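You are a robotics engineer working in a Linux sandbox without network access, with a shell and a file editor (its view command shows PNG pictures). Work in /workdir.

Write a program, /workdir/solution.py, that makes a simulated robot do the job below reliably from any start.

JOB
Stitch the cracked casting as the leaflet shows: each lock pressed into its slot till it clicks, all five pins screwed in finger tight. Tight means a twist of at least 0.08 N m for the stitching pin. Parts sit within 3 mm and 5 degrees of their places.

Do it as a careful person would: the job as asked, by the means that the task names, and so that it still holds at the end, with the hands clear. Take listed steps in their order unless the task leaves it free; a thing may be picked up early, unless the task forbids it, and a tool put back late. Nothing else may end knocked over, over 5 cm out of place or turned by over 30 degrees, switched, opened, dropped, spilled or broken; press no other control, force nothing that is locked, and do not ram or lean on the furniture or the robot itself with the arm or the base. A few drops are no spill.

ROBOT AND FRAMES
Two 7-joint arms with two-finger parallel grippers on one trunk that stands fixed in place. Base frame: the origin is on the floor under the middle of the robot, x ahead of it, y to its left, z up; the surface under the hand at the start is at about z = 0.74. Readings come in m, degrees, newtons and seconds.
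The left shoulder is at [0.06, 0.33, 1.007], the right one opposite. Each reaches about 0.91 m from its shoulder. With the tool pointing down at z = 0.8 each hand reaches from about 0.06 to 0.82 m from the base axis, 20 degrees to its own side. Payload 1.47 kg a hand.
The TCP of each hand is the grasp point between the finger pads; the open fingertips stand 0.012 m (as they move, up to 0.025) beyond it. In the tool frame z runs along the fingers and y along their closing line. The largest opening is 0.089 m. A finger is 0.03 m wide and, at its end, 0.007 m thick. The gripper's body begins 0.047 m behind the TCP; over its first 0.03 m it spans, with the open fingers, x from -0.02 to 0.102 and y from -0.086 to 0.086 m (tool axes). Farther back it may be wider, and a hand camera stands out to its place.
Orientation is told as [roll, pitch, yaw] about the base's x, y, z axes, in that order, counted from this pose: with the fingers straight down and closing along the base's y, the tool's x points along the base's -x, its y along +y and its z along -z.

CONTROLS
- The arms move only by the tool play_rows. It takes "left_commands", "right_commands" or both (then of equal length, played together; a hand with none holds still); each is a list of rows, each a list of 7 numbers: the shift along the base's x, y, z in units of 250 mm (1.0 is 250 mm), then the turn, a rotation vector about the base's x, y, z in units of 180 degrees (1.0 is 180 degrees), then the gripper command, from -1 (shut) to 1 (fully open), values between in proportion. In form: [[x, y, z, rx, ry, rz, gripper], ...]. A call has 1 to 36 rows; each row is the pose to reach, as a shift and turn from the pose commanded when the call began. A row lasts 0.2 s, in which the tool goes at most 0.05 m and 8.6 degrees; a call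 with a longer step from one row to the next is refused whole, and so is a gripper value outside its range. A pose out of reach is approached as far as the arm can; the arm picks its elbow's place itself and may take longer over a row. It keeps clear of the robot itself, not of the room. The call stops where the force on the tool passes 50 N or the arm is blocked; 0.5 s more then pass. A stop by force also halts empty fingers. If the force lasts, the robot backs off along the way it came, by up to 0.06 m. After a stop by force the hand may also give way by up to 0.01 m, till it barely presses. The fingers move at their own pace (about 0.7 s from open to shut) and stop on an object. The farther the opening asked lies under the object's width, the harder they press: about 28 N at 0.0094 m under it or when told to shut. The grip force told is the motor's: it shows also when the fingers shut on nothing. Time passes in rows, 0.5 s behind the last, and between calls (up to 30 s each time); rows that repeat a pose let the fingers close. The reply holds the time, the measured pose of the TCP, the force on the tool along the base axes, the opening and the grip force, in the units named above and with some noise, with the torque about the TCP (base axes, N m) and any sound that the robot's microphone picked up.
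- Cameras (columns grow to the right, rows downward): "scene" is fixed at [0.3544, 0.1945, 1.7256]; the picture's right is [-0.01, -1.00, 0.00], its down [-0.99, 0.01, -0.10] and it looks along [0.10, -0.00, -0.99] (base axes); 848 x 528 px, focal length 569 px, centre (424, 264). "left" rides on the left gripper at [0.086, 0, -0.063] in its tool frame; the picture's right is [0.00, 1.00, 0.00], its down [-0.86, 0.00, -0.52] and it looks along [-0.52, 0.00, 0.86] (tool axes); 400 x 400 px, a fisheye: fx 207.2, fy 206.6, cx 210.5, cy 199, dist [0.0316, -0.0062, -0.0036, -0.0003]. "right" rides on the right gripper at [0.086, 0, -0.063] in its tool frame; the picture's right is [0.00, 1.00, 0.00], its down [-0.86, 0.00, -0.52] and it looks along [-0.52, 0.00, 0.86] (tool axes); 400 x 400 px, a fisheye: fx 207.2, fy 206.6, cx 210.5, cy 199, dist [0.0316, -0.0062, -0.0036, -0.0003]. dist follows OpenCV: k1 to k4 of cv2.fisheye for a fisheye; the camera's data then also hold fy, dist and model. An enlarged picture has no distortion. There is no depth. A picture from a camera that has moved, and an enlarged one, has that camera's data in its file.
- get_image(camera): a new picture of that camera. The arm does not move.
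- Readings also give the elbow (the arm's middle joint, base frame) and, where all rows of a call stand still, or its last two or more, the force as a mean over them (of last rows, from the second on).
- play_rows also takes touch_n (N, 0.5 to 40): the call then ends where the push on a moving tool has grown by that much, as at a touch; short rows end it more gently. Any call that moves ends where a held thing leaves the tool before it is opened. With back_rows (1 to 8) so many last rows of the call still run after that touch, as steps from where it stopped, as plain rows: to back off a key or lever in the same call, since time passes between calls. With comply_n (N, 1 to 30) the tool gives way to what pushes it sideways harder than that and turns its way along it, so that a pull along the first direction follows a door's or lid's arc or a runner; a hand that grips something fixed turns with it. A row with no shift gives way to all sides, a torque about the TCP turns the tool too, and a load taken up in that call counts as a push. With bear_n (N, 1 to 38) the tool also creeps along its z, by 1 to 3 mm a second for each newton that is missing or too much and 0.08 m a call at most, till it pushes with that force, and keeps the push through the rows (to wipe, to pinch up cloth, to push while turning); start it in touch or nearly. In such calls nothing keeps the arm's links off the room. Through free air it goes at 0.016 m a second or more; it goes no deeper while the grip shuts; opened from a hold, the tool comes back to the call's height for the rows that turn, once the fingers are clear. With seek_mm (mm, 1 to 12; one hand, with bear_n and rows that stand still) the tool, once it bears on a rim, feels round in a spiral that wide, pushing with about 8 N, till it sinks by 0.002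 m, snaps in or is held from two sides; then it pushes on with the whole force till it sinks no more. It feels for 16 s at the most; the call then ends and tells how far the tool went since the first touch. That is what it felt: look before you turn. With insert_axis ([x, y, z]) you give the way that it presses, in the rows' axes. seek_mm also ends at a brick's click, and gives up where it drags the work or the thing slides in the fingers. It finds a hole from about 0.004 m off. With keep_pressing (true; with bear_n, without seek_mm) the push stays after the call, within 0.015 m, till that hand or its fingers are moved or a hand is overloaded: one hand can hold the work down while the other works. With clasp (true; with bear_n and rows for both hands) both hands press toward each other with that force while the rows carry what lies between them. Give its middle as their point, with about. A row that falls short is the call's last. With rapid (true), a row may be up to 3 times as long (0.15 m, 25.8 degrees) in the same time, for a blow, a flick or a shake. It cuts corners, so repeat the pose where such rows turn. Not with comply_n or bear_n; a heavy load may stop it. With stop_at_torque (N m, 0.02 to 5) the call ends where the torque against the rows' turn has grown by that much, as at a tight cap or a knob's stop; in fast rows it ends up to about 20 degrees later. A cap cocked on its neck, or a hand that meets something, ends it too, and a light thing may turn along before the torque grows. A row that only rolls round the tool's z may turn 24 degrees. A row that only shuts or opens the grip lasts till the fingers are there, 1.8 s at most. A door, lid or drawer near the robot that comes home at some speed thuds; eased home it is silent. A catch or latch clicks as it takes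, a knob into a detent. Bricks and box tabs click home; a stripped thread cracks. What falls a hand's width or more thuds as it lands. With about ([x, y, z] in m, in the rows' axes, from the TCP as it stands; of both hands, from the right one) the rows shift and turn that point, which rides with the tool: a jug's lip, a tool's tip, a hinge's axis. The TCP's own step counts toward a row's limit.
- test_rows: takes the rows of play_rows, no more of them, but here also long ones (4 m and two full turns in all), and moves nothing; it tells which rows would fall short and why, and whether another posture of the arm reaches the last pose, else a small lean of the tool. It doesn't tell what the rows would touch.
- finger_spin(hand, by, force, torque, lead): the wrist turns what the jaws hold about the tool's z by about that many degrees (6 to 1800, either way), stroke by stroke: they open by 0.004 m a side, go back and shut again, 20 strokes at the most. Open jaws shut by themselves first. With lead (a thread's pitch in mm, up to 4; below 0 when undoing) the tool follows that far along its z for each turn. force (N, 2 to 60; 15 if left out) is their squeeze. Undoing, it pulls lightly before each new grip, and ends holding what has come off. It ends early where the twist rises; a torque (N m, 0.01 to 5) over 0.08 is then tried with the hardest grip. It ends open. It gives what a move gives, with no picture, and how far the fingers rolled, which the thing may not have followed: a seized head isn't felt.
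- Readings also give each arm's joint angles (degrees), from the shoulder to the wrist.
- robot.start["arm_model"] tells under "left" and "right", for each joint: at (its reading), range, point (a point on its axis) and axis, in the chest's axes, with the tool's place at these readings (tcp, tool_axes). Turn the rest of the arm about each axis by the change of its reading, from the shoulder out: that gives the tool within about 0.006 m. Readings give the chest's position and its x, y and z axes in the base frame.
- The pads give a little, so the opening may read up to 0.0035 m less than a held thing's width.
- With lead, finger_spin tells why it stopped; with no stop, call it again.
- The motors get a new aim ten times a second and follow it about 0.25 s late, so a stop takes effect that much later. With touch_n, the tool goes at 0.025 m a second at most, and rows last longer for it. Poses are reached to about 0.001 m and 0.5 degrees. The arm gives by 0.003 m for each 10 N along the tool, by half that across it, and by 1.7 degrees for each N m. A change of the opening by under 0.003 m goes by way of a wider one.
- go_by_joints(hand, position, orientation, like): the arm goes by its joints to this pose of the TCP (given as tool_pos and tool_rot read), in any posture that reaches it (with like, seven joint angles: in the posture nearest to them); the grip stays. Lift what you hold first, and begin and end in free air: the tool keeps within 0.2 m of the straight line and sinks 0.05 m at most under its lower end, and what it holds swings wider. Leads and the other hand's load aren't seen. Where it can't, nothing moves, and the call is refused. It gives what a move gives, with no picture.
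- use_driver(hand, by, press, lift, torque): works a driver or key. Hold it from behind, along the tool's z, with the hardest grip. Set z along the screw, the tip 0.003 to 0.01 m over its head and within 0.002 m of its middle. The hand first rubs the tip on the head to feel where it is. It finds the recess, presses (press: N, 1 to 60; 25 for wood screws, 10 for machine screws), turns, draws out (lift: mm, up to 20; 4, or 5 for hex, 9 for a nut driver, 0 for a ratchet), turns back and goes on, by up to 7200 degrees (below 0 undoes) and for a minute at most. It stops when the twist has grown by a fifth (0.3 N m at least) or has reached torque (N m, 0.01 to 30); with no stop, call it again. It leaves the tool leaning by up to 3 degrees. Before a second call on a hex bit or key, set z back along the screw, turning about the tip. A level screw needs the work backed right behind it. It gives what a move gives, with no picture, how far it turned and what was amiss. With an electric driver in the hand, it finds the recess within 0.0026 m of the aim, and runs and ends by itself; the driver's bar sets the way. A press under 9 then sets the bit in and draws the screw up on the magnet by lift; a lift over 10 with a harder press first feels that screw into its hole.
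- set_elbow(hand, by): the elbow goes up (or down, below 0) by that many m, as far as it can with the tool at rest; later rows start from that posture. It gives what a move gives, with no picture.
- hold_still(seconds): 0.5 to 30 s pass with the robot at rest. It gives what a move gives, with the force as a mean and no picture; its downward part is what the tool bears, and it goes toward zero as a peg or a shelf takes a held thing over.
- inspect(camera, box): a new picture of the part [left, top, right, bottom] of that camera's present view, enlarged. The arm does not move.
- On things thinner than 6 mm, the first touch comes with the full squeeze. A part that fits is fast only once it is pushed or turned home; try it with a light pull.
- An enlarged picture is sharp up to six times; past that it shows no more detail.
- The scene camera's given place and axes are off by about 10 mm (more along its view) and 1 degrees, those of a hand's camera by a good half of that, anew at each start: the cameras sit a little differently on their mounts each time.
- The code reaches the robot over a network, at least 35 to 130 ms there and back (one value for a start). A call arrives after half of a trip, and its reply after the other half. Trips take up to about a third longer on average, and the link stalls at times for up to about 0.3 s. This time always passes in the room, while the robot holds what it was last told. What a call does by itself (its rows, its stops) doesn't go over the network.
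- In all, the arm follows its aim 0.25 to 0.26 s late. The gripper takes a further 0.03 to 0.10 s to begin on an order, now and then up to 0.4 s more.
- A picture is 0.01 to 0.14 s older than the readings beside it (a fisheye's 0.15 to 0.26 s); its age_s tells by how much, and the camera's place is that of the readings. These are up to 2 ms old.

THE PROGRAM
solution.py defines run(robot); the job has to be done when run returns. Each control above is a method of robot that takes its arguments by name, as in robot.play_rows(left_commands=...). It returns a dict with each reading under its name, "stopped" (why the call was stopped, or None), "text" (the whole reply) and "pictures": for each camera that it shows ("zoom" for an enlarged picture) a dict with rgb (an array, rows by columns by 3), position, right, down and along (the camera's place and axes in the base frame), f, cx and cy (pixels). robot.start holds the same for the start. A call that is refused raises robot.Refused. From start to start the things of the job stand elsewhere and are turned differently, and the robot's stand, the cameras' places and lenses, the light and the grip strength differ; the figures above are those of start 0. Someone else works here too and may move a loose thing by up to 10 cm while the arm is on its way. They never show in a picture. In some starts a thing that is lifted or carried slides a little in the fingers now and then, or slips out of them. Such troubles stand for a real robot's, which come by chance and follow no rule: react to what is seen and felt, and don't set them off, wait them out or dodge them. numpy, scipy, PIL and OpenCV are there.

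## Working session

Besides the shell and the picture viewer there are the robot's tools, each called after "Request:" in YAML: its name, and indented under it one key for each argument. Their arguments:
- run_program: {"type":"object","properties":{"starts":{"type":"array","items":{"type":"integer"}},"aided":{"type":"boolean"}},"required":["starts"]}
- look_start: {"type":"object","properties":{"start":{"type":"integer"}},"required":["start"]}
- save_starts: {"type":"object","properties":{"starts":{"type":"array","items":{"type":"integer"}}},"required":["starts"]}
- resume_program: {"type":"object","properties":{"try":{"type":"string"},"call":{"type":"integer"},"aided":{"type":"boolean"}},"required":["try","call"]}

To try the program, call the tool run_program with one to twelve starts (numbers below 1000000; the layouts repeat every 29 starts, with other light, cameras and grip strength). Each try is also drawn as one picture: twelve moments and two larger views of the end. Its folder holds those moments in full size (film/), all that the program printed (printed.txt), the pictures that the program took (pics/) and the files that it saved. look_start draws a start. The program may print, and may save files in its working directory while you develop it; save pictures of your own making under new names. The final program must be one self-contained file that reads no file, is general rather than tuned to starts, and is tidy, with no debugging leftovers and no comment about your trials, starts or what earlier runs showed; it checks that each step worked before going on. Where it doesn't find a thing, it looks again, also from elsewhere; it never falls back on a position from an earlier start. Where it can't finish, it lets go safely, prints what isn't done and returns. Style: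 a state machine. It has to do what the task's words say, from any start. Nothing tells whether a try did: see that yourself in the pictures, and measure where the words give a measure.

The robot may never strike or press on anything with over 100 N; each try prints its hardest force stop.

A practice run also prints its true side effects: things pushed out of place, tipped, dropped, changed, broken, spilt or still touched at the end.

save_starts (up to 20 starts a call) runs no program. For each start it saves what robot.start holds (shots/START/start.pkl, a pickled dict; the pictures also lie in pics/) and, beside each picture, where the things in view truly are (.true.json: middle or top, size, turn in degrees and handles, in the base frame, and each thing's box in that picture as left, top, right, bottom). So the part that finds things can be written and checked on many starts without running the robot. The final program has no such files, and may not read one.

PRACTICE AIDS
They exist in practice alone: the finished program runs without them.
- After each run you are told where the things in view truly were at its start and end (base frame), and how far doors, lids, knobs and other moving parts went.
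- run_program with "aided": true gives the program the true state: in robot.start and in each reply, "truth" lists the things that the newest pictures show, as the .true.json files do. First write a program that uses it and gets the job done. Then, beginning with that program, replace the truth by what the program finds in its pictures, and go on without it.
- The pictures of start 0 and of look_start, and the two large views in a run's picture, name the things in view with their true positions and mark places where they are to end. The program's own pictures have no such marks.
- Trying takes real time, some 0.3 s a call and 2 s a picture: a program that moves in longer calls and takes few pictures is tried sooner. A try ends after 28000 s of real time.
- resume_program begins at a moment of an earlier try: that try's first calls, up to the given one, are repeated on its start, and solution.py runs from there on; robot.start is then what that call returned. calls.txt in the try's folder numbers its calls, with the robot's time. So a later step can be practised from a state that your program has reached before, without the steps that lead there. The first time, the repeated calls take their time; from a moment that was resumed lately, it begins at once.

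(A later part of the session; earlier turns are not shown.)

```bash
cd /workdir; cat src/g_hand.py src/h_plan.py; sed -n 68,84p src/c_view.py
```

```text
# ---------------------------------------------------------------------------- an arm

class Trouble(Exception):
    """A step did not work."""


def sweep(start, end, yaw_turn=None, step=ROW_SHIFT):
    """Poses, a row apart, on the straight way from start to end; yaw_turn tells which way round."""
    if yaw_turn is None:
        yaw_turn = wrap(tool_yaw(end) - tool_yaw(start))
    tilt = turn_between(start, pose(end[:3, 3], turn([0, 0, -yaw_turn]) @ end[:3, :3]))
    count = math.ceil(max(distance(start, end) / step, np.linalg.norm(tilt + UP * yaw_turn) / ROW_TURN, 1))
    return [pose(start[:3, 3] + share * (end - start)[:3, 3],
                 turn([0, 0, share * yaw_turn]) @ turn(share * tilt) @ start[:3, :3])
            for share in np.arange(1, count + 1) / count]


def lifted(tool, by):
    """The pose drawn back by so much, as steeply as can be in the plane of the finger pads."""
    return shifted(tool, by * unit(UP - tool[2, 1] * tool[:3, 1]))


class Hand:
    """One arm with its gripper and its camera. Moves are counted from the measured pose, so errors do not add up."""

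    def __init__(self, robot, side):
        self.robot, self.side, self.sign = robot, side, 1 if side == "left" else -1
        self.shoulder = np.array(SHOULDER) * [1, self.sign, 1]
        self.tool = self.opening = self.roll = None
        self.read(robot.start)
        self.asked, self.clicks = self.opening, 0
        self.wide_picture = robot.start["pictures"][side]
        self.lens = Lens(self.wide_picture, self.tool)

    def read(self, reply):
        axes = Rotation.from_euler("xyz", reply[self.side + "_tool_rot"], degrees=True).as_matrix()
        self.tool = pose(reply[self.side + "_tool_pos"], axes @ TOOL_DOWN)
        self.opening = reply[self.side + "_grip_width"]
        self.roll = self.sign * reply[self.side + "_joint angles"][6]  # grows with the tool's yaw

    def call(self, control, **arguments):
        try:
            reply = getattr(self.robot, control)(**arguments)
        except self.robot.Refused as refusal:
            raise Trouble(f"{control} was refused: {refusal}") from refusal
        if self.side + "_tool_pos" in reply:
            self.read(reply)
        self.clicks += any(line.startswith("heard") and ("snap" in line or "click" in line)
                           for line in reply["text"].splitlines())
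        return reply

    # What the arm can do

    def spare(self, tool):
        """How much farther the arm could stretch at this pose."""
        wrist = tool[:3, 3] - WRIST_BACK * tool[:3, 2] - self.shoulder
        along = wrist @ tool[:3, 2]
        return ARM_LENGTH - math.hypot(along, math.sqrt(max(wrist @ wrist - along ** 2, 0)) - WRIST_OFFSET)

    def pulled(self, tool, by):
        """The pose, drawn so far towards the shoulder on the level."""
        return shifted(tool, by * unit((self.shoulder - tool[:3, 3]) * [1, 1, 0]))

    def within_reach(self, tool, spare=0.015):
        for _ in range(4):
            tool = self.pulled(tool, max(spare - self.spare(tool), 0))
        return tool

    def bearing(self, tool):
        """The tool's yaw, counted from the direction in which the arm reaches."""
        return tool_yaw(tool) - heading(tool[:3, 3] - WRIST_BACK * tool[:3, 2] - self.shoulder)

    def roll_at(self, tool):
        """About where the last joint stands at this pose."""
        return wrap(self.bearing(tool) - 180)

    def yaw_turns(self, goal):
        """The turns of the yaw that lead to a pose and that the last joint may allow, the safest first."""
        short = wrap(tool_yaw(goal) - tool_yaw(self.tool))
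        roll = self.roll + short + wrap(self.bearing(goal) - self.bearing(self.tool) - short)
        ways = sorted((abs(roll + extra), short + extra) for extra in (-360, 0, 360))
        return [yaw_turn for end, yaw_turn in ways if end < 205]

    def rows(self, poses):
        rows, last = [], np.zeros(3)
        for tool in poses:
            short = turn_between(self.tool, tool)
            last = min(short, short - 360 * unit(short), key=lambda vector: np.linalg.norm(vector - last))
            rows.append([*((tool - self.tool)[:3, 3] / 0.25).tolist(), *(last / 180).tolist(),
                         float(np.clip(2 * self.asked / OPENING_MAX - 1, -1, 1))])
        return {self.side + "_commands": rows}

    def can_follow(self, poses):
        few = poses[::-math.ceil(len(poses) / 18)][::-1]
        return "every row is in reach" in self.call("test_rows", **self.rows(few))["text"]

    # Moves

    def follow(self, poses, **options):
        """Play these poses, one a row. Tells why it stopped short, or None."""
        calls = math.ceil(len(poses) / ROWS_MAX)
        for part in np.array_split(np.array(poses), calls):
            reply = self.call("play_rows", **self.rows(part), **options)
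            if reply["stopped"] or "out of reach" in reply["text"]:
                return reply["stopped"] or "out of reach"
        return None

    def move(self, goal, step=ROW_SHIFT, **options):
        return self.follow(sweep(self.tool, goal, step=step), **options)

    def shift(self, vector, step=ROW_SHIFT, **options):
        return self.move(shifted(self.tool, vector), step, **options)

    def grip(self, opening):
        self.asked = opening
        self.follow([self.tool])

    def twist(self, angle, sink=0.0, **options):
        """Roll the upright tool about its own axis, sinking as it goes."""
        count = math.ceil(abs(angle) / ROW_ROLL)
        return self.follow([moved(self.tool, share * np.array([0, 0, -sink, 0, 0, angle]))
                            for share in np.arange(1, count + 1) / count], **options)

    def settle(self, goal, point, tolerance):
        """Work the tool into a pose till this point (tool axes) is so near its place on the level."""
        for attempt in range(8):
            miss, off = apply(goal, point) - apply(self.tool, point), turn_between(self.tool, goal)
            slack = 1 + 0.12 * attempt
            if math.hypot(*miss[:2]) < slack * tolerance and abs(miss[2]) < 0.0015 and np.abs(off).max() < 0.5 * slack:
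                return
            change = np.r_[(goal - self.tool)[:3, 3], off]
            self.move(moved(self.tool, change * (0.7 if attempt else 1.0)), 0.01)

    # Pictures

    def steady(self):
        for _ in range(4):
            before = self.tool
            self.call("hold_still", seconds=0.5)
            if distance(before, self.tool) < 0.0004:
                return

    def look(self, point=None, radius=0.0):
        """A wide view, or an enlarged one of so much round a point. The arm should be steady."""
        if point is None:
            picture = self.call("get_image", camera=self.side)["pictures"][self.side]
        else:
            wide = View(self.wide_picture, self.lens, self.tool, self.opening)
            size = np.array(self.wide_picture["rgb"].shape[1::-1])
            half = int(np.clip(radius * wide.scale(point), 25, 100))
            column, row = np.clip(wide.project(point), half, size - half).astype(int).tolist()
            box = [column - half, row - half, column + half, row + half]
            picture = self.call("inspect", camera=self.side, box=box)["pictures"]["zoom"]
        return View(picture, self.lens, self.tool, self.opening)


# ---------------------------------------------------------------------------- planning

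Way = namedtuple("Way", "across width line depth cost")
Grip = namedtuple("Grip", "cost hand part tool width opening held")
Place = namedtuple("Place", "cost tool seat frame")


@lru_cache(maxsize=None)
def gripper_points(opening_mm):
    """Points on the gripper's skin, with the extra room that each is to be given."""
    fingers, behind = map(np.vstack, gripper_pieces(opening_mm))
    return np.vstack([fingers, behind]), np.r_[np.zeros(len(fingers)), np.full(len(behind), 0.004)]


def gap(points, boxes, extra=0.0):
    """The least distance of these points from the table and the boxes, up to 0.02."""
    extra = np.broadcast_to(extra, len(points))
    least = min(0.02, (points[:, 2] - extra).min() - TABLE)
    for box in boxes:
        low = points[:, 2] < box.top + 0.024
        if low.any():
            least = min(least, (box.distances(points[low]) - extra[low]).min())
    return least


def gripper_gap(tool, opening, boxes):
    points, extra = gripper_points(round(1000 * opening))
    return gap(apply(tool, points), boxes, extra)


def over_floor(tool, opening, floor):
    """The pose, lifted if need be till the fingers clear a surface at this height."""
    lowest = apply(tool, corners((-FINGER_HALF_WIDTH, FINGER_HALF_WIDTH),
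                                 (-opening / 2 - 0.007, opening / 2 + 0.007), [fingertip(opening)]))[:, 2].min()
    return shifted(tool, UP * max(floor + 0.0018 - lowest, 0))


def reach_cost(hand, tool, lift=HOVER):
    """What it costs to work at a pose and to leave it again; infinite if the arm cannot."""
    spare = min(hand.spare(tool), hand.spare(lifted(tool, lift)) + 0.004)
    if spare < 0.008 or tool_lean(tool) > 62:
        return math.inf
    return 150 * max(0.025 - spare, 0) + max(abs(hand.roll_at(tool)) - 135, 0) / 5


def room_cost(tool, openings, boxes):
    """What the lack of room round the gripper costs; infinite if it would touch."""
    if min(gripper_gap(tool, opening, boxes) for opening in openings) < 0.001:
        return math.inf
    return 700 * max(0.0055 - gripper_gap(shifted(tool, UP * 0.004), max(openings), boxes), 0)


def routes(hand, goal):
    """Ways to a pose: straight, then ever higher and ever closer to the robot."""
    for height, pull in ((0, 0), (0.845, 0), (0.87, 0), (0.91, 0), (0.88, 0.07), (0.93, 0.14), (1.0, 0.2)):
        up, over = [hand.within_reach(shifted(tool, UP * (height - tool[2, 3])), 0.004) if tool[2, 3] < height else tool
                    for tool in (hand.tool, goal)]
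        stations = [hand.tool, up, hand.pulled(up, pull), hand.pulled(over, pull), over, goal]
        for yaw_turn in hand.yaw_turns(goal):
            legs = [sweep(start, end, yaw_turn * (i == 2)) for i, (start, end) in enumerate(zip(stations, stations[1:]))
                    if i == 2 or distance(start, end) > 0.0005]
            yield [tool for leg in legs for tool in leg + leg[-1:]][:-1]


def plan_route(hand, goal, opening, boxes, load=None, then=()):
    """A clear way to a pose, after which the arm can go on to the poses then. load holds points in tool axes."""
    def room(tool):
        gripper = min(gripper_gap(tool, width, boxes) for width in {opening, round(hand.opening, 3)})
        return gripper if load is None else min(gripper, gap(apply(tool, load), boxes))

    needed, tests = min(0.012, room(hand.tool) - 0.001, room(goal) - 0.001), 0
    for route in routes(hand, goal):
        between = [shifted(b, (a - b)[:3, 3] / 2) for a, b in zip([hand.tool] + route, route)]
        if tests < 6 and all(hand.spare(tool) > 0 for tool in route) and all(
                room(tool) >= needed for tool in route + between):
            tests += 1
            if hand.can_follow(route + list(then)):
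                return route
    raise Trouble(f"the {hand.side} hand has no clear way to {goal[:3, 3].round(3)}")


def ways_to_grip(part):
    """The directions in which the fingers can close on a part, each with the line along which they meet it."""
    x, y, z = part.frame[:3, :3].T
    if part.shape is not PIN:
        line = z * LOCK_HEIGHT / 2
        ways = [Way(y, 2 * LOBE_RADIUS, line, 0.001, 0), Way(y, 2 * LOBE_RADIUS, line, -0.003, 2.5),
                Way(z, LOCK_HEIGHT, y * LOBE_RADIUS, 0.002, 1), Way(x, 2 * part.shape.half[0], line, 0.002, 5)]
    elif z[2] > 0.98:
        ways = [Way(turn(z * spin) @ y, HEAD_FLATS, z * HEAD_HALF, 0.0035, 0) for spin in (0, 60, 120)]
    else:
        ways = [Way(unit(np.cross(UP, z)), 1.1 * HEAD_FLATS, z * HEAD_HALF, 0.0035, 0)]
    return [way._replace(across=side * way.across) for way in ways if abs(way.across[2]) < 0.6 for side in (1, -1)]


def failure_cost(tool, failed):
    """Poses near those that failed before cost more."""
    return 5 * sum(distance(tool, other) < 0.02 and np.linalg.norm(turn_between(tool, other)) < 15 for other in failed)


def grip_styles(part):
    """Each way to grip with each pitch, bank, offset along the pads and play of the fingers, the plainest first."""
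    lean = round(angle_between(part.frame[:3, 2], UP))
    pitches = {0, 12, -12, 24, -24, 35, -35, 45, 55} | ({lean, -lean} if 5 < lean < 50 else set())
    styles = product(ways_to_grip(part), pitches, (0, 10, -10, 20, -20), (0, 0.006, -0.006, 0.011, -0.011), (0.016, 0.008))
    return sorted(((way.cost + abs(pitch) / 12 + abs(bank) / 3 + 150 * abs(offset) + 1.2 * (play < 0.01),
                    way, pitch, bank, offset, play) for way, pitch, bank, offset, play in styles),
                  key=lambda style: style[0])


def make_grip(hand, part, cost, way, pitch, bank, offset, play):
    """The grip of this style; None if it is out of reach or holds too little of the part."""
    middle, floor = part.frame[:3, 3], part.frame[2, 3] - part.shape.rest_height(part.frame[:3, :3])
    yaw, opening = heading(way.across) - 90, min(way.width + play, OPENING_MAX)
    axes = tool_axes(yaw, pitch, math.degrees(math.asin(way.across[2])) + bank)
    tool = pose(middle - axes @ [offset, 0, fingertip(way.width) - way.depth], axes)
    if hand.spare(tool) < 0:
        return None
    tool = over_floor(over_floor(tool, opening, floor), way.width, floor)
    line = apply(inverse(tool), middle + np.linspace(-1, 1, 33)[:, None] * way.line)
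    on_pad = (np.abs(line[:, 0]) < FINGER_HALF_WIDTH) & (line[:, 2] < fingertip(way.width))
    overlap = 2 * np.linalg.norm(way.line) * on_pad.mean()
    if overlap < 0.004:
        return None
    cost += (reach_cost(hand, tool) + 500 * max(way.depth + 0.0075 - overlap, 0)
             + abs(hand.roll_at(tool) - hand.roll) / 150 + 2 * distance(tool, hand.tool))
    squared = pose(middle, turn(bank * turn([0, 0, yaw])[:, 0]) @ part.frame[:3, :3])
    return Grip(cost, hand, part, tool, way.width, opening, inverse(tool) @ squared)


def spun(frame, spins):
    """The pose, turned about the vertical by each of these angles."""
    return [moved(frame, np.array([0, 0, 0, 0, 0, spin])) for spin in spins]


def straightened(shape, held):
    """A part's pose in the tool, set along the tool's axis if it is that within what can be seen."""
    axis = np.sign(held[2, 2]) * UP
    if angle_between(held[:3, 2], axis) > 1.5:
        return held
    axes = turn(np.degrees(np.cross(held[:3, 2], axis))) @ held[:3, :3]
    return pose(apply(held, shape.foot) - axes @ shape.foot, axes)


def ready_to_screw(held):
    """Whether a pin held like this lies on the tool's axis."""
    return angle_between(held[:3, 2], -UP) < 0.5 and math.hypot(*held[:2, 3]) < 0.0018


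def seat_places(bench, grip, seats):
    """Tool poses that put the part into one of these seats."""
    shape, hand = grip.part.shape, grip.hand
    for seat in seats:
        spins = range(0, 360, 20) if shape is PIN else (0, 180)
        for frame in spun(seat.frame(bench.casting, seat.depth), spins):
            exact = frame @ inverse(grip.held)
            tool = over_floor(exact, grip.width + 0.008, bench.casting[2, 3])
            cost = reach_cost(hand, tool, 0.04) + 300 * distance(tool, exact)
            if shape is PIN:
                cost += 10 * (np.linalg.norm(frame[:3, 3] - hand.shoulder) - 0.4)
                cost += max(60 - hand.roll_at(tool), 0) / 100 if ready_to_screw(grip.held) else 3
            if seat.depth - distance(tool, exact) > 0.0035:
                yield Place(cost + abs(hand.roll_at(tool) - hand.roll_at(grip.tool)) / 150, tool, seat, frame)


def free_spots(bench, lead, part):
    """Places on the mat with room all round, which the leading arm reaches with ease."""
    points = apply(bench.mat.frame, grid(0.5, 0.03))
    points = points[bench.mat.spans(points, -0.06)]
    room = np.min([box.distances(points + UP * 0.005) for box in bench.obstacles([part])], 0)
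    if bench.leaflet is not None:
        room = np.minimum(room, bench.leaflet_box().distances(points + UP * 0.005) - 0.05)
    easy = np.array([lead.spare(pose(point + UP * 0.1, TOOL_DOWN)) > 0.05 for point in points])
    return points[easy & (room >= min(0.075, room[easy].max(initial=0) - 0.01))]


def mat_places(grip, spots):
    """Tool poses that set the part down on a free spot: upright, or failing that lying with its top to the robot."""
    shape, hand, lay = grip.part.shape, grip.hand, grip.part.frame[:3, :3]
    for spot in sorted(spots, key=lambda spot: np.linalg.norm(spot - grip.tool[:3, 3])
                       + np.linalg.norm(spot - hand.shoulder))[:6]:
        choices = [(10, frame) for frame in spun(pose(spot + UP * shape.rest_height(np.eye(3))), range(0, 360, 30))]
        if abs(lay[2, 2]) < 0.9:
            choices += [(32 + angle_between(frame[:3, 2], -spot * [1, 1, 0]) / 20, frame)
                        for frame in spun(pose(spot + UP * shape.rest_height(lay), lay), range(0, 360, 30))]
        for cost, frame in choices:
            exact = frame @ inverse(grip.held)
            tool = over_floor(exact, grip.width + 0.008, TABLE)
            if distance(tool, exact) < (0.001 if shape is PIN else 0.012):
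                yield Place(cost + 3 * (shape is PIN) + reach_cost(hand, tool) + 300 * distance(tool, exact)
                            + abs(hand.roll_at(tool) - hand.roll_at(grip.tool)) / 150, tool, None, frame)


def best_place(places, grip, boxes, failed=()):
    best = None
    for place in sorted(places, key=lambda place: place.cost):
        if place.cost >= (math.inf if best is None else best.cost):
            break
        cost = place.cost + room_cost(place.tool, (grip.width, min(grip.width + 0.008, OPENING_MAX)), boxes)
        cost += failure_cost(place.tool, failed)
        if cost < (math.inf if best is None else best.cost):
            best = place._replace(cost=cost)
    return best


def plan_place(bench, grip, seats, spots, failed=()):
    """Where a part in this grip is best put: into a seat if that can be done, else on the mat."""
    boxes = bench.obstacles([grip.part])
    place = best_place(seat_places(bench, grip, seats), grip, boxes, failed)
    if place is None or place.cost > 14:
        place = best_place([*mat_places(grip, spots), *filter(None, [place])], grip, boxes, failed)
    return place


def plan_grip(bench, hand, part, seats, spots, failed, bound=math.inf):
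    """The cheapest grip on a part, counting where it can be put; None if all cost more than bound."""
    boxes, best, onward = bench.obstacles([part]), None, {}
    for style in grip_styles(part):
        if style[0] >= bound:
            break
        grip = make_grip(hand, part, *style)
        if grip is None:
            continue
        kind = (grip.width, *grip.held[:3, 2].round(1), *grip.held[:3, 3].round(3))
        if grip.cost + onward.get(kind, 0) >= bound:
            continue
        cost = grip.cost + room_cost(grip.tool, (grip.width, grip.opening), boxes) + failure_cost(grip.tool, failed)
        if cost < bound:
            if kind not in onward:
                place = plan_place(bench, grip, seats, spots)
                onward[kind] = math.inf if place is None else place.cost
            if cost + onward[kind] < bound:
                bound = cost + onward[kind]
                best = grip._replace(cost=bound)
    return best


def plan_upright(bench, hand, seat, yaws, height, opening, roll=None):
    """The best pose, of these yaws, with the tool upright over a seat and its fingertips at this height."""
    position = apply(bench.casting, [seat.x, seat.y, 0]) * [1, 1, 0] + UP * (height + fingertip(opening))
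    boxes, roll = bench.obstacles([seat]), hand.roll if roll is None else roll
    tools = [pose(position, tool_axes(yaw)) for yaw in yaws]
    costs = [reach_cost(hand, tool, 0.04) + room_cost(tool, [opening], boxes) + abs(hand.roll_at(tool) - roll) / 60
             for tool in tools]
    return tools[np.argmin(costs)] if min(costs) < math.inf else None
    def layer(self, name):
        """One of the images that are worked out from the picture (see the layer_ methods)."""
        if name not in self.cache:
            self.cache[name] = getattr(self, "layer_" + name)().astype(np.float32)
        return self.cache[name]

    def layer_rgb(self):
        smooth = cv2.GaussianBlur(np.float32(self.picture["rgb"]), (0, 0), 1.0 if self.dist is None else 0.6)
        return np.moveaxis(smooth * self.lens.gains, 2, 0)

    def layer_clear(self):
        """1 where the picture shows the room, 0 on the robot's own hand and outside the lens."""
        fingers, behind = gripper_pieces(round(1000 * self.opening))
        hidden = self.cover(fingers + behind[:1] + behind[4:], self.tool)
        if self.dist is not None:
            rows, columns = np.indices(hidden.shape)
            hidden[np.hypot(columns - self.centre[0], rows - self.centre[1]) > 1.02 * self.focal[0]] = 1
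```

```bash
cd /workdir; cat dev/trace.py dev/build.py dev/lib.py dev/edit.py dev/brief.py dev/reg.py dev/t12.py; ls runs dev
```

```text
# ======================= development tracing (not part of the final file)
import pickle as _pk, time as _tm, traceback as _tb
_LOG = open('log.txt', 'w'); _T = [0.0]; _N = [0]; _OPT = dict(OPTIONS)
def _p(*a):
    print('%7.1f' % _T[0], *a, file=_LOG, flush=True)
def _f(F): return '(%.4f %.4f %.4f|%s)' % (*F[:3, 3], ' '.join('%.1f' % v for v in Rotation.from_matrix(F[:3, :3]).as_euler('xyz', degrees=True)))
def _s(r): return None if r is None else '%s %s like %.2f sup %.2f' % (r.shape.name, _f(r.frame), r.likeness, r.support)
_print = print
def print(*a, **k):
    _print(*a, **k)
    if 'file' not in k: _print('%7.1f' % _T[0], '!!!', *a, file=_LOG, flush=True)
_call = Hand.call; _TRUTH = [None]
def _tcall(self, control, **kw):
    r = _call(self, control, **kw); _T[0] = r.get('t', _T[0]); _N[0] += 1; s = self.side
    if r.get('truth'): _TRUTH[0] = r['truth']
    extra = [l[:160] for l in r['text'].split('\n') if l and not l.startswith(('left_', 'right_', 'chest', 't:', 'left joints', 'right joints'))]
    if control in ('get_image', 'inspect'): return r
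    if control == 'test_rows':
        if 'every row' not in r['text']: _p('   test', extra)
        return r
    n = len(kw.get(s + '_commands', []))
    _p('  ', _N[0], s[0], control[:5], n or '', {k: v for k, v in kw.items() if not k.endswith('commands') and k != 'hand' and k != 'seconds'} or '', r[s + '_tool_pos'], r[s + '_tool_rot'], 'w', r[s + '_grip_width'], 'F', r[s + '_wrist_force'], 'Mz', r[s + '_moment'][2], 'j7 %.0f/%.0f' % (self.roll, self.roll_at(self.tool)), extra or '')
    return r
Hand.call = _tcall
_look = Hand.look; _V = [0]
def _tlook(self, point=None, radius=0.0):
    v = _look(self, point, radius); _V[0] += 1; v.n = _V[0]
    pic = dict(v.picture); pic['rgb'] = cv2.imencode('.png', np.ascontiguousarray(pic['rgb']))[1]
    _pk.dump(dict(pic=pic, tool=v.tool, opening=v.opening, lens=dict(self.lens.__dict__), point=point, side=self.side, truth=_TRUTH[0], state=_STATE[0], t=_T[0]), open('v%03d.pkl' % v.n, 'wb'))
    _p('   look', v.n, 'call', _N[0], None if point is None else np.round(point, 3))
    return v
Hand.look = _tlook
def _near(r):
    if r is None or not _TRUTH[0]: return ''
    c = [t for t in _TRUTH[0] if 'stitching' in t['name']]
    if not c: return ''
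    t = min(c, key=lambda t: np.linalg.norm(t['centre'] - r.middle))
    return 'TRUE %s err %s yaw %s tilt %s' % (t['name'][:6], np.round(1000 * (r.middle - t['centre']), 1), t['yaw'], t['tilt'])
def _wrap(name, show):
    g = globals()[name]
    def w(*a, **k):
        t = _tm.process_time(); r = g(*a, **k); _p('   ' + name, show(r, a), '%.1fs' % (_tm.process_time() - t)); return r
    globals()[name] = w
_wrap('locate', lambda r, a: (_s(r), _near(r)))
_wrap('locate_held', lambda r, a: (_s(r), 'moved', np.round(1000 * (r.frame - a[1])[:3, 3] @ a[2].tool[:3, :3], 1).tolist(), np.round(turn_between(a[1], r.frame) @ a[2].tool[:3, :3], 1).tolist(), _near(r)))
_wrap('locate_seated', lambda r, a: (_s(r), _near(r)))
_wrap('match_casting_near', lambda r, a: round(r[0], 2))
_wrap('refit_casting', lambda r, a: None if r is None else (np.round(1000 * (r - a[1])[:3, 3], 2).tolist(), round(turn_between(a[1], r)[2], 2)))
_wrap('calibrate', lambda r, a: None if r is None else (_f(r), _f(inverse(a[0].given) @ a[0].mount), a[0].gains))
_STATE = [None]
def _state(name):
    g = getattr(Job, name)
    def w(self):
        _STATE[0] = name; b = self.bench; t = _tm.process_time()
        _p('==', name.upper(), self.hand.side, 'call', _N[0], 'done', len(b.done))
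        _pk.dump(dict(casting=b.casting, leaflet=b.leaflet, mat=b.mat and tuple(b.mat), rack=b.rack and tuple(b.rack), loose=[(p.shape.name, p.frame) for p in b.loose], filled=[SEATS.index(s) for s in b.filled], done=[SEATS.index(s) for s in b.done], lenses=[dict(h.lens.__dict__) for h in self.hands], hand=self.hand.side), open('b%04d_%s.pkl' % (_N[0], name), 'wb')) if name in ('choose', 'search', 'recover') else None
        try: r = g(self)
        except Trouble: raise
        except Exception: _p(_tb.format_exc()); raise
        if name in ('search', 'find_casting'): _p('   map', 'casting', _f(b.casting), 'leaflet', b.leaflet is not None and _f(b.leaflet), 'rack', b.rack and _f(b.rack.frame), 'mat', b.mat and (_f(b.mat.frame), b.mat.half), 'missing', [(s.name, n) for s, n in b.missing().items()])
        if name in ('choose', 'examine') and r in (State.EXAMINE, State.PICK):
            G = self.grip; _p('   grip', G.hand.side, _s(G.part), 'cost %.1f width %.4f open %.3f pitch %.0f bank %.0f held' % (G.cost, G.width, G.opening, math.degrees(math.atan2(G.tool[2, 0], -G.tool[2, 2])), math.degrees(math.asin(G.tool[2, 1]))), np.round(1000 * G.held[:3, 3], 1), 'cpu %.1f' % (_tm.process_time() - t))
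        if name in ('carry', 'align') and self.place: _p('   place', self.place.seat and self.place.seat.name, 'cost %.1f' % self.place.cost, _f(self.place.tool))
        if _OPT.get('stop') and eval(_OPT['stop'], globals(), dict(job=self, name=name, b=b)): return State.LEAVE if name != 'leave' else r
        return r
    setattr(Job, name, w)
for _st in State:
    if _st is not State.END: _state(_st.name.lower())
"""python3 dev/build.py [final | key=value ... | +extra.py]"""
import sys,glob
src=''.join(open(f).read() for f in sorted(glob.glob('/workdir/src/[a-z]_*.py')))
if sys.argv[1:]!=['final']:
    opt=dict(a.split('=',1) for a in sys.argv[1:] if not a.startswith('+'))
    src+=open('/workdir/dev/trace.py').read().replace('OPTIONS',repr(opt))
    for a in sys.argv[1:]:
        if a.startswith('+'): src+='\n'+open('/workdir/dev/'+a[1:]).read()
compile(src,'solution.py','exec'); open('/workdir/solution.py','w').write(src); print(len(src.splitlines()),'lines')
import glob,pickle,sys,os,time
SRC='/workdir/src/'
exec(''.join(open(f).read() for f in sorted(glob.glob(SRC+'[a-z]_*.py'))))
np.set_printoptions(precision=4,suppress=True,linewidth=200)
def toolpose(read,h): return pose(read[h+'_tool_pos'],Rotation.from_euler('xyz',read[h+'_tool_rot'],degrees=True).as_matrix()@TOOL_DOWN)
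def load(pattern): return [pickle.load(open(f,'rb')) for f in sorted(glob.glob(pattern))]
def save(name,ims,cols=4,scale=1):
    ims=[cv2.resize(np.ascontiguousarray(i if i.ndim==3 else np.dstack([i]*3)).astype(np.uint8),None,fx=scale,fy=scale,interpolation=cv2.INTER_AREA if scale<1 else cv2.INTER_CUBIC) for i in ims]
    h=max(i.shape[0] for i in ims);w=max(i.shape[1] for i in ims);W=np.zeros((h*((len(ims)+cols-1)//cols),w*min(cols,len(ims)),3),np.uint8)
    for k,i in enumerate(ims): W[(k//cols)*h:(k//cols)*h+i.shape[0],(k%cols)*w:(k%cols)*w+i.shape[1]]=i
    cv2.imwrite('/workdir/v/'+name+'.png',W[...,::-1])
def draw(view,items,z=1,text=None,mask=True):
    im=cv2.resize(np.array(view.picture['rgb']),None,fx=z,fy=z,interpolation=cv2.INTER_CUBIC)
    if mask:
        c,_=cv2.findContours(cv2.resize(view.layer('clear').astype(np.uint8),None,fx=z,fy=z),cv2.RETR_LIST,cv2.CHAIN_APPROX_NONE); cv2.drawContours(im,c,-1,(0,160,255),1)
    for P in items:
        for u in view.project(P) if len(P) else []:
            u=((u+.5)*z-.5).round().astype(int)
            if 0<=u[0]<im.shape[1] and 0<=u[1]<im.shape[0]: im[u[1],u[0]]=(0,255,0)
    if text: cv2.putText(im,text,(3,14),0,0.45,(255,255,0),1)
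    return im
def getview(run,n):
    d=pickle.load(open(glob.glob('/workdir/runs/%s/v%03d.pkl'%(run,n))[0],'rb')); pic=d['pic']; pic['rgb']=cv2.imdecode(pic['rgb'],1)
    lens=Lens.__new__(Lens); lens.__dict__.update(d['lens']); v=View(pic,lens,d['tool'],d['opening']); v.d=d; return v
def fs(F): return '(%.4f %.4f %.4f|%s)' % (*F[:3, 3], ' '.join('%.1f' % v for v in Rotation.from_matrix(F[:3, :3]).as_euler('xyz', degrees=True)))
def ss(r): return None if r is None else '%s %s like %.2f sup %.2f' % (r.shape.name, fs(r.frame), r.likeness, r.support)
def getbench(run,pattern):
    d=pickle.load(open(sorted(glob.glob('/workdir/runs/%s/b%s*.pkl'%(run,pattern)))[0],'rb')); b=Bench(); shapes={s.name:s for s in (PIN,*LOCKS.values())}
    b.casting,b.leaflet=d['casting'],d['leaflet']; b.mat=d['mat'] and Box(*d['mat']); b.rack=d['rack'] and Box(*d['rack'])
    b.loose=[Sighting(shapes[n],f,1,1,1) for n,f in d['loose']]; b.filled={SEATS[i] for i in d['filled']}; b.done={SEATS[i] for i in d['done']}; return b
def over(v,r,z=1,text=None): return draw(v,[] if r is None else [apply(r.frame,silhouette(v,r.shape,r.frame).points)],z,text,mask=False)
def sub(f,a,b):
    f='/workdir/src/'+f if '/' not in f else f
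    s=open(f).read(); assert s.count(a)==1,(f,a,s.count(a)); open(f,'w').write(s.replace(a,b))
"""python3 dev/brief.py RUNGLOB : one line for each part's handling, and all troubles"""
import sys,glob,re
for f in sorted(glob.glob('/workdir/runs/%s/log.txt'%sys.argv[1])):
    print('#####',f.split('/')[-2]); line=''; L=open(f).read().split('\n')
    for l in L:
        m=re.match(r'\s*([\d.]+) == (\w+) (\w+) call (\d+)',l)
        if m:
            t,st,h,c=m.groups()
            if st=='CHOOSE': print(line); line='%4.0f c%s %s'%(float(t),c,h[0])
            elif st not in('EXAMINE','PICK','CARRY','ALIGN','INSERT','PRESS','VERIFY','SCREW'): line+=' '+st
        elif '   grip ' in l:
            m=re.search(r'grip (\w)\w+ (\w+).*?\|(\S+) (\S+) .*cost (\S+) width (\S+) open (\S+) pitch (\S+) bank (\S+)',l); g=' [%s %s%s c%s p%s b%s]'%(m[1],m[2],'' if abs(float(m[3]))+abs(float(m[4]))<3 else ' tilt'+m[3],m[5],m[8],m[9])
            line=re.sub(r' \[[^\[]*\]$','',line)+g
        elif 'locate_held' in l:
            m=re.search(r"sup (\S+)', 'moved', \[(.*?)\], \[(.*?)\]",l); line+=' held(%s|%s|%s)'%(m[1],m[2].replace(',',''),m[3].replace(',',''))
        elif 'seek_mm' in l: line+=' SEEK'
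        elif 'heard' in l: line+=' '+re.search(r"heard: ([^'\"]*)",l)[1]
        elif '!!!' in l: line+=' <<'+l.split('!!! ')[1]+'>>'
        elif 'Traceback' in l: line+=' TRACEBACK'
    print(line, 'end', L[-2][:8])
"""regression of bench.sight on traced zoom views: python3 reg.py RUNGLOB [colour] [-v]"""
from lib import *
import re
stats=Counter(); ims=[]
for d in sorted(glob.glob('/workdir/runs/'+sys.argv[1])):
    run=d.split('/')[-1]; L=open(d+'/log.txt').read().split('\n'); snaps=sorted(int(f.split('/')[-1][1:5]) for f in glob.glob(d+'/b*.pkl')); seen=Counter()
    for i,l in enumerate(L):
        m=re.search(r'look (\d+) call (\d+) \[',l)
        if not m or 'locate (' not in L[i+1]: continue
        v=getview(run,int(m[1])); p=v.d['point']; T=[t for t in v.d['truth'] if 'stitching' in t['name']]
        later=[s for s in snaps if s>=int(m[2])]; earlier=[s for s in snaps if s<=int(m[2])]
        b=getbench(run,'%04d'%earlier[-1])
        if b.mat.half[1]<0.33 or b.rack is None: b2=getbench(run,'%04d'%later[0]); b.mat,b.rack,b.leaflet=b2.mat,b2.rack,b2.leaflet
        b.loose=[q for q in b.loose if np.linalg.norm(q.middle-p)>0.02]
        t=min(T,key=lambda t:np.linalg.norm((t['centre']-p)[:2])) if T else None
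        if t and np.linalg.norm((t['centre']-p)[:2])>0.02: t=None
        colour='gold' if 'lock' in L[i+1].split('(')[1] else 'steel'
        if len(sys.argv)>2 and sys.argv[2] not in (colour,'all'): continue
        key=(tuple(p.round(2)),tuple(v.tool[:3,3].round(2))); seen[key]+=1
        if seen[key]>2: continue
        if t and ('pin' in t['name'])!=(colour=='steel'): t=None
        if t and t['tilt']<5 and 0.764<t['centre'][2]<0.772 and b.platforms()[0].spans(np.array(t['centre'])): continue
        r=b.sight(colour,[v],p,0.022 if v.d['state']=='search' else 0.016)
        if t is None: k='none ok' if r is None else 'FALSE'
        elif r is None: k='MISS'
        else:
            e=1000*(r.middle-t['centre']); tilt=angle_between(r.frame[:3,2],UP)
            k='ok' if np.linalg.norm(e)<3 and abs(tilt-t['tilt'])<12 else 'WRONG'
        stats[colour,'tilt' if t and t['tilt']>5 else '',k]+=1
        if k.isupper() or ('-v' in sys.argv and t and t['tilt']>5):
            print(run,m[1],v.d['state'],k,ss(r),t and (t['centre'],t['tilt']))
            if k.isupper(): ims.append(over(v,r,1,run[4:]+' '+m[1]+' '+k))
print(sorted(stats.items()))
if ims: save('a',ims[:12],4,0.7)
from lib import *
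import json
class R: pass
def scene(s):
    T={}
    for f in glob.glob(f'../shots/{s}/pics/*.true.json'):
        d=json.load(open(f)); d=d if isinstance(d,list) else d.get('things',d)
        for t in d: T[(t['name'],tuple(np.round(t.get('centre',t.get('top')),2)))]=t
    T=list(T.values()); r=R(); r.start=pickle.load(open(f'../shots/{s}/start.pkl','rb'))
    c=[t['centre'][:2] for t in T if 'casting' in t['name']]; c=c[0] if c else {5:[.632,.07],9:[.682,.12],14:[.632,.07],26:[.632,.07]}[s]
    B=Bench(); B.casting=pose([*c,0.766]); B.mat=Box(pose([c[0]+0.065,c[1]+0.022,TABLE]),np.array([0.3,0.378,0])); B.leaflet=pose([c[0]+0.1575,c[1],TABLE])
    k=[t for t in T if 'pin rack' in t['name']]; k=(k[0]['centre'],k[0]['yaw']+90) if k else ([c[0]+.01,c[1]-.235,.749],0)
    B.rack=Box(pose(k[0],turn([0,0,k[1]])),np.array(RACK_HALF))
    for t in T:
        if 'stitching lock' in t['name']:
            sh=LOCKS[{'l':7,'m':5,'s':3}[t['name'][0]]]; B.loose.append(Sighting(sh,pose(t['centre'],turn([0,0,t['yaw']-90])),1,1,1))
        elif 'stitching pin' in t['name']: B.loose.append(Sighting(PIN,pose([*t['centre'][:2],TABLE+PIN_TIP],turn([0,0,t['yaw']-90])),1,1,1))
    return B,[Hand(r,'left'),Hand(r,'right')]
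def desc(g):
    p=math.degrees(math.atan2(g.tool[2,0],-g.tool[2,2])); b=math.degrees(math.asin(g.tool[2,1]))
    return '%s%s'%(g.hand.side[0].upper(),'E' if g.width>0.02 else '')+('p%d'%round(p) if abs(p)>1 else '')+('b%d'%round(b) if abs(b)>1 else '')+('o' if abs(g.held[0,3])>0.004 else '')+('t' if g.opening-g.width<0.01 else '')
if __name__=='__main__':
  for s in map(int,sys.argv[1:]):
    B,H=scene(s); out=[]; t0=time.time(); act=H[0]
    while len(B.filled)<11:
        shape=[q for q in SEATS if q not in B.filled][0].shape; seats=[q for q in SEATS if q not in B.filled and q.shape is shape]; best=None
        for h in sorted(H,key=lambda h:h is not act):
            for p in [p for p in B.loose if p.shape is shape]:
                extra=0 if h is act else 6
                g=plan_grip(B,h,p,seats,free_spots(B,H[0],p),[],(best.cost if best else math.inf)-extra)
                if g: best=g._replace(cost=g.cost+extra)
        if not best: out.append('FAIL %s'%[p.frame[:2,3]-B.casting[:2,3] for p in B.loose if p.shape is shape]); break
        act=best.hand; pl=plan_place(B,best,seats,free_spots(B,H[0],best.part)); B.forget(best.part)
        out.append(desc(best)+('>mat' if pl.seat is None else '')+':%.0f'%best.cost)
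        if pl.seat: B.filled.add(pl.seat); B.done.add(pl.seat)
        else: B.loose.append(best.part._replace(frame=pl.frame))
        if len(out)>20: break
    print(s,' '.join(out),'%.0fs'%(time.time()-t0),flush=True)
dev:
brief.py
build.py
cal.pk
cal0.pk
cal0.py
cal1.py
e1.py
e2.py
e3.py
e4.py
e5.py
e6.py
e7.py
edit.py
ins.py
lib.py
m1.py
mont.py
reg.py
show.py
t1.py
t10.py
t11.py
t12.py
t13.py
t14.py
t15.py
t16.py
t17.py
t2.py
t3.py
t4.py
t5.py
t6.py
t6b.py
t7.py
t8.py
t9.py
trace.py
xlib.py
xlib2.py

runs:
003_start3
004_start0
005_start0
006_start0
007_start0
008_start0
009_start1
009_start27
009_start5
009_start9
010_start0
011_start0
011_start14
011_start27
012_start0
012_start1
012_start27
012_start3
```

```bash
cd /workdir; grep -n "== SCREW" runs/012_start3/log.txt runs/012_start27/log.txt runs/012_start1/log.txt| head -20; n=$(grep -n "== SCREW" runs/012_start27/log.txt | head -1 | cut -d: -f1); sed -n "$((n-14)),$((n+42))p" runs/012_start27/log.txt | cut -c1-220; grep -c "refit_casting None" runs/012*/log.txt; grep -c "refit_casting" runs/012*/log.txt
```

```text
runs/012_start3/log.txt:329:  314.1 == SCREW left call 220 done 6
runs/012_start3/log.txt:396:  422.8 == SCREW left call 273 done 7
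runs/012_start3/log.txt:458:  528.7 == SCREW left call 321 done 8
runs/012_start3/log.txt:536:  649.0 == SCREW left call 384 done 9
runs/012_start27/log.txt:354:  373.2 == SCREW left call 237 done 6
runs/012_start1/log.txt:409:  410.2 == SCREW left call 272 done 6
runs/012_start1/log.txt:475:  519.2 == SCREW left call 324 done 7
runs/012_start1/log.txt:541:  627.7 == SCREW left call 376 done 8
runs/012_start1/log.txt:621:  761.1 == SCREW left call 441 done 9
  349.0    230 l play_ 9  [0.5263, 0.2043, 0.8356] [0.2, 0.0, -140.1] w 0.0132 F [-0.5, -0.2, -0.1] Mz -0.02 j7 55/55 
  349.0    place pin 1 cost 1.5 (0.5250 0.2042 0.8135|180.0 0.0 40.0)
  349.0 == ALIGN left call 230 done 6
  350.1    231 l hold_   [0.5259, 0.204, 0.8354] [0.1, 0.1, -140.1] w 0.0132 F [0.3, -0.4, -0.2] Mz -0.02 j7 55/55 
  351.1    232 l hold_   [0.5259, 0.204, 0.8354] [0.1, 0.1, -140.1] w 0.0132 F [-0.5, 0.3, -1.0] Mz -0.01 j7 55/55 
  351.1    look 45 call 233 [0.526 0.204 0.792]
  351.1    locate_held ('pin (0.5253 0.2042 0.8141|-0.1 0.1 41.5) like 0.96 sup 1.00', 'moved', [-0.4, -0.6, 0.1], [0.0, -0.2, -1.6], 'TRUE stitch err [-0.7  0.1 -0.7] yaw 69.0 tilt 1') 0.1s
  351.1    refit_casting ([-0.1, 0.3, 0.0], np.float64(0.01)) 0.0s
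  351.1    place pin 1 cost 1.3 (0.5257 0.2041 0.8136|180.0 -0.0 38.4)
  351.1 == INSERT left call 233 done 6
  352.5    234 l play_ 3 {'touch_n': 5} [0.5246, 0.2043, 0.8219] [0.1, 0.0, -141.4] w 0.0132 F [0.6, -0.8, -0.9] Mz 0.0 j7 54/54 
  353.3    235 l play_ 1  [0.5259, 0.2046, 0.8221] [0.1, 0.0, -141.3] w 0.0132 F [-0.6, 0.4, -0.5] Mz -0.04 j7 54/54 
  355.7    236 l play_ 12 {'touch_n': 4} [0.526, 0.2045, 0.8175] [0.1, 0.0, -141.3] w 0.0132 F [0.9, -0.5, 0.9] Mz 0.0 j7 54/54 ["stopped in row 9 (left hand): the force on the tool changed by as much as was asked; the c
  373.2    237 l play_ 3 {'bear_n': 8, 'seek_mm': 4, 'insert_axis': [0.0, 0.0, -1.0]} [0.5224, 0.2044, 0.8127] [0.3, 1.7, -141.7] w 0.0128 F [-3.2, 1.5, 15.5] Mz 0.02 j7 56/54 ['the left tool went since the first touch: 
  373.2 == SCREW left call 237 done 6
  375.8    238 l play_ 10 {'stop_at_torque': 0.06} [0.5229, 0.2045, 0.8113] [0.0, 0.8, -2.3] w 0.0128 F [-3.2, 2.0, 15.2] Mz 0.03 j7 -156/-167 
  377.2    239 l play_ 1  [0.5228, 0.2045, 0.8113] [0.0, 0.8, -2.3] w 0.0239 F [0.8, 0.1, 0.3] Mz 0.01 j7 -156/-167 
  380.6    240 l play_ 14  [0.52, 0.2041, 0.803] [-0.4, 1.1, -62.4] w 0.0239 F [-0.1, 0.2, -0.1] Mz 0.02 j7 130/133 
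  381.9    241 l play_ 1  [0.5221, 0.2057, 0.8035] [-0.1, 1.0, -62.3] w 0.0129 F [2.8, 2.1, -0.4] Mz 0.02 j7 130/133 
  385.1    242 l play_ 13 {'stop_at_torque': 0.06} [0.5216, 0.2046, 0.8023] [-0.3, 1.2, 2.3] w 0.0129 F [3.0, 0.7, -0.8] Mz -0.02 j7 -152/-163 
  386.1    243 l play_ 1  [0.52, 0.2039, 0.8029] [-0.3, 1.2, 2.3] w 0.0238 F [0.1, 0.6, 0.3] Mz -0.03 j7 -152/-163 
  389.4    244 l play_ 14  [0.5198, 0.2044, 0.8025] [-0.3, 1.0, -57.4] w 0.0238 F [-0.7, 0.5, 0.5] Mz 0.02 j7 134/138 
  390.6    245 l play_ 1  [0.5221, 0.2055, 0.8032] [0.0, 0.9, -57.3] w 0.0129 F [3.8, 2.1, -0.3] Mz -0.01 j7 135/138 
  394.0    246 l play_ 14 {'stop_at_torque': 0.06} [0.5218, 0.2046, 0.802] [-0.3, 1.1, 3.1] w 0.0129 F [4.1, -0.1, -0.4] Mz 0.01 j7 -151/-162 
  395.0    247 l play_ 1  [0.5204, 0.2043, 0.8016] [-0.3, 1.1, 2.8] w 0.0236 F [0.9, 0.8, -0.8] Mz -0.03 j7 -151/-162 
  398.3    248 l play_ 14  [0.5208, 0.2047, 0.8015] [-0.3, 1.1, -57.0] w 0.0236 F [-0.7, -0.3, -0.3] Mz 0.0 j7 135/138 
  399.3    249 l play_ 1  [0.5221, 0.2055, 0.8018] [-0.1, 1.1, -56.9] w 0.013 F [3.4, 2.4, -0.2] Mz 0.0 j7 135/139 
  402.7    250 l play_ 14 {'stop_at_torque': 0.06} [0.5212, 0.2047, 0.8006] [-0.3, 1.3, 3.1] w 0.013 F [4.1, 0.1, 0.1] Mz 0.0 j7 -151/-162 
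  404.1    251 l play_ 1  [0.5212, 0.2047, 0.8006] [-0.3, 1.4, 3.0] w 0.0234 F [0.1, 0.2, -0.6] Mz -0.01 j7 -151/-162 
  407.4    252 l play_ 14  [0.5199, 0.2044, 0.802] [-0.2, 0.9, -56.9] w 0.0234 F [0.0, -0.4, 0.0] Mz 0.0 j7 135/139 
  408.4    253 l play_ 1  [0.5217, 0.2056, 0.8021] [0.0, 0.9, -56.8] w 0.0127 F [2.4, 1.8, 0.2] Mz -0.01 j7 135/139 
  411.8    254 l play_ 14 {'stop_at_torque': 0.06} [0.5211, 0.2047, 0.8008] [-0.3, 1.0, 3.1] w 0.0127 F [2.6, -0.1, -0.1] Mz 0.02 j7 -151/-162 
  412.7    255 l play_ 1  [0.5203, 0.2045, 0.802] [-0.3, 1.0, 3.1] w 0.0244 F [0.0, 0.0, -0.9] Mz 0.01 j7 -151/-162 
  416.1    256 l play_ 14  [0.5205, 0.205, 0.8027] [-0.3, 1.0, -56.7] w 0.0244 F [-0.8, -0.3, 0.0] Mz 0.01 j7 135/139 
  417.1    257 l play_ 1  [0.5217, 0.2055, 0.8029] [-0.1, 0.9, -56.7] w 0.0129 F [3.0, 1.7, 0.8] Mz -0.01 j7 135/139 
  420.5    258 l play_ 14 {'stop_at_torque': 0.06} [0.5212, 0.2045, 0.8017] [-0.3, 1.0, 3.3] w 0.0129 F [3.3, 0.4, -0.4] Mz -0.01 j7 -151/-162 
  421.4    259 l play_ 1  [0.5201, 0.204, 0.8023] [-0.3, 1.0, 3.1] w 0.0239 F [-0.3, 0.4, -0.5] Mz 0.0 j7 -151/-162 
  424.8    260 l play_ 14  [0.5198, 0.204, 0.8019] [-0.1, 1.3, -56.5] w 0.0239 F [0.0, 1.0, 0.0] Mz -0.01 j7 136/139 
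  426.0    261 l play_ 1  [0.5216, 0.2051, 0.8021] [0.2, 1.3, -56.4] w 0.0133 F [2.3, 1.3, 0.1] Mz 0.01 j7 136/139 
  429.3    262 l play_ 14 {'stop_at_torque': 0.06} [0.5214, 0.2049, 0.8007] [-0.3, 1.0, 3.5] w 0.0129 F [2.8, 0.3, -0.5] Mz -0.01 j7 -151/-162 
  430.3    263 l play_ 1  [0.5205, 0.2044, 0.8022] [-0.3, 1.0, 3.0] w 0.0241 F [0.2, -0.1, -0.2] Mz 0.0 j7 -151/-162 
  433.9    264 l play_ 14  [0.52, 0.2037, 0.8021] [-0.3, 1.1, -56.6] w 0.0241 F [0.0, 0.0, 0.6] Mz -0.01 j7 135/139 
  434.8    265 l play_ 1  [0.5221, 0.2048, 0.8023] [-0.1, 1.0, -56.5] w 0.0132 F [2.4, 0.6, -0.6] Mz -0.01 j7 135/139 
  436.9    266 l play_ 14 {'stop_at_torque': 0.06} [0.5218, 0.2045, 0.802] [-0.3, 1.5, 170.4] w 0.0132 F [-1.4, 0.3, 0.9] Mz -0.09 j7 8/6 ['stopped in row 8 (left hand): the torque grew by the amount asked; the commanded
  437.9    267 l play_ 1  [0.523, 0.2048, 0.8019] [0.1, 1.7, 170.4] w 0.0237 F [-0.5, 0.0, 1.1] Mz 0.01 j7 8/6 
  449.2    268 l finge  {'by': 360, 'lead': 1.5, 'torque': 0.15} [0.5229, 0.2043, 0.8017] [-0.1, 1.5, 158.2] w 0.02 F [0.3, -0.9, 0.6] Mz 0.02 j7 -4/-7 ['fingers rolled: 2.0', 'strokes: 2', 'stopped: the twist at the wri
  450.1    269 l play_ 1  [0.5229, 0.2043, 0.8017] [-0.1, 1.5, 158.2] w 0.026 F [0.7, -0.4, -0.2] Mz 0.01 j7 -4/-7 
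  451.3    270 l play_ 3  [0.5227, 0.2044, 0.857] [-0.1, 1.6, 158.2] w 0.026 F [0.0, -0.3, -0.1] Mz -0.03 j7 -5/-7 
  451.3 == VERIFY left call 270 done 6
  452.4    271 l hold_   [0.5229, 0.2042, 0.8569] [-0.1, 1.5, 158.2] w 0.026 F [0.0, 0.1, -0.6] Mz -0.01 j7 -5/-7 
  452.4    look 46 call 272 [0.525 0.204 0.778]
  452.4    locate_seated ('pin (0.5248 0.2038 0.7874|0.0 0.0 36.8) like 1.00 sup 0.83', 'TRUE stitch err [ 2.8 -1.2  4.7] yaw 69.0 tilt 0') 0.2s
  452.4 !!! VERIFY: pin 1 is not fast yet, 4.1 mm over its place
  452.4 == RECOVER left call 272 done 6
  452.4 == CHOOSE left call 272 done 6
  452.4 == REGRIP left call 272 done 6
  457.2    274 l play_ 19  [0.5247, 0.2041, 0.8681] [-0.2, 0.1, -60.1] w 0.0301 F [-0.2, -0.3, -0.2] Mz 0.02 j7 134/135 
runs/012_start0/log.txt:0
runs/012_start1/log.txt:2
runs/012_start27/log.txt:0
runs/012_start3/log.txt:0
runs/012_start0/log.txt:3
runs/012_start1/log.txt:13
runs/012_start27/log.txt:7
runs/012_start3/log.txt:10
```

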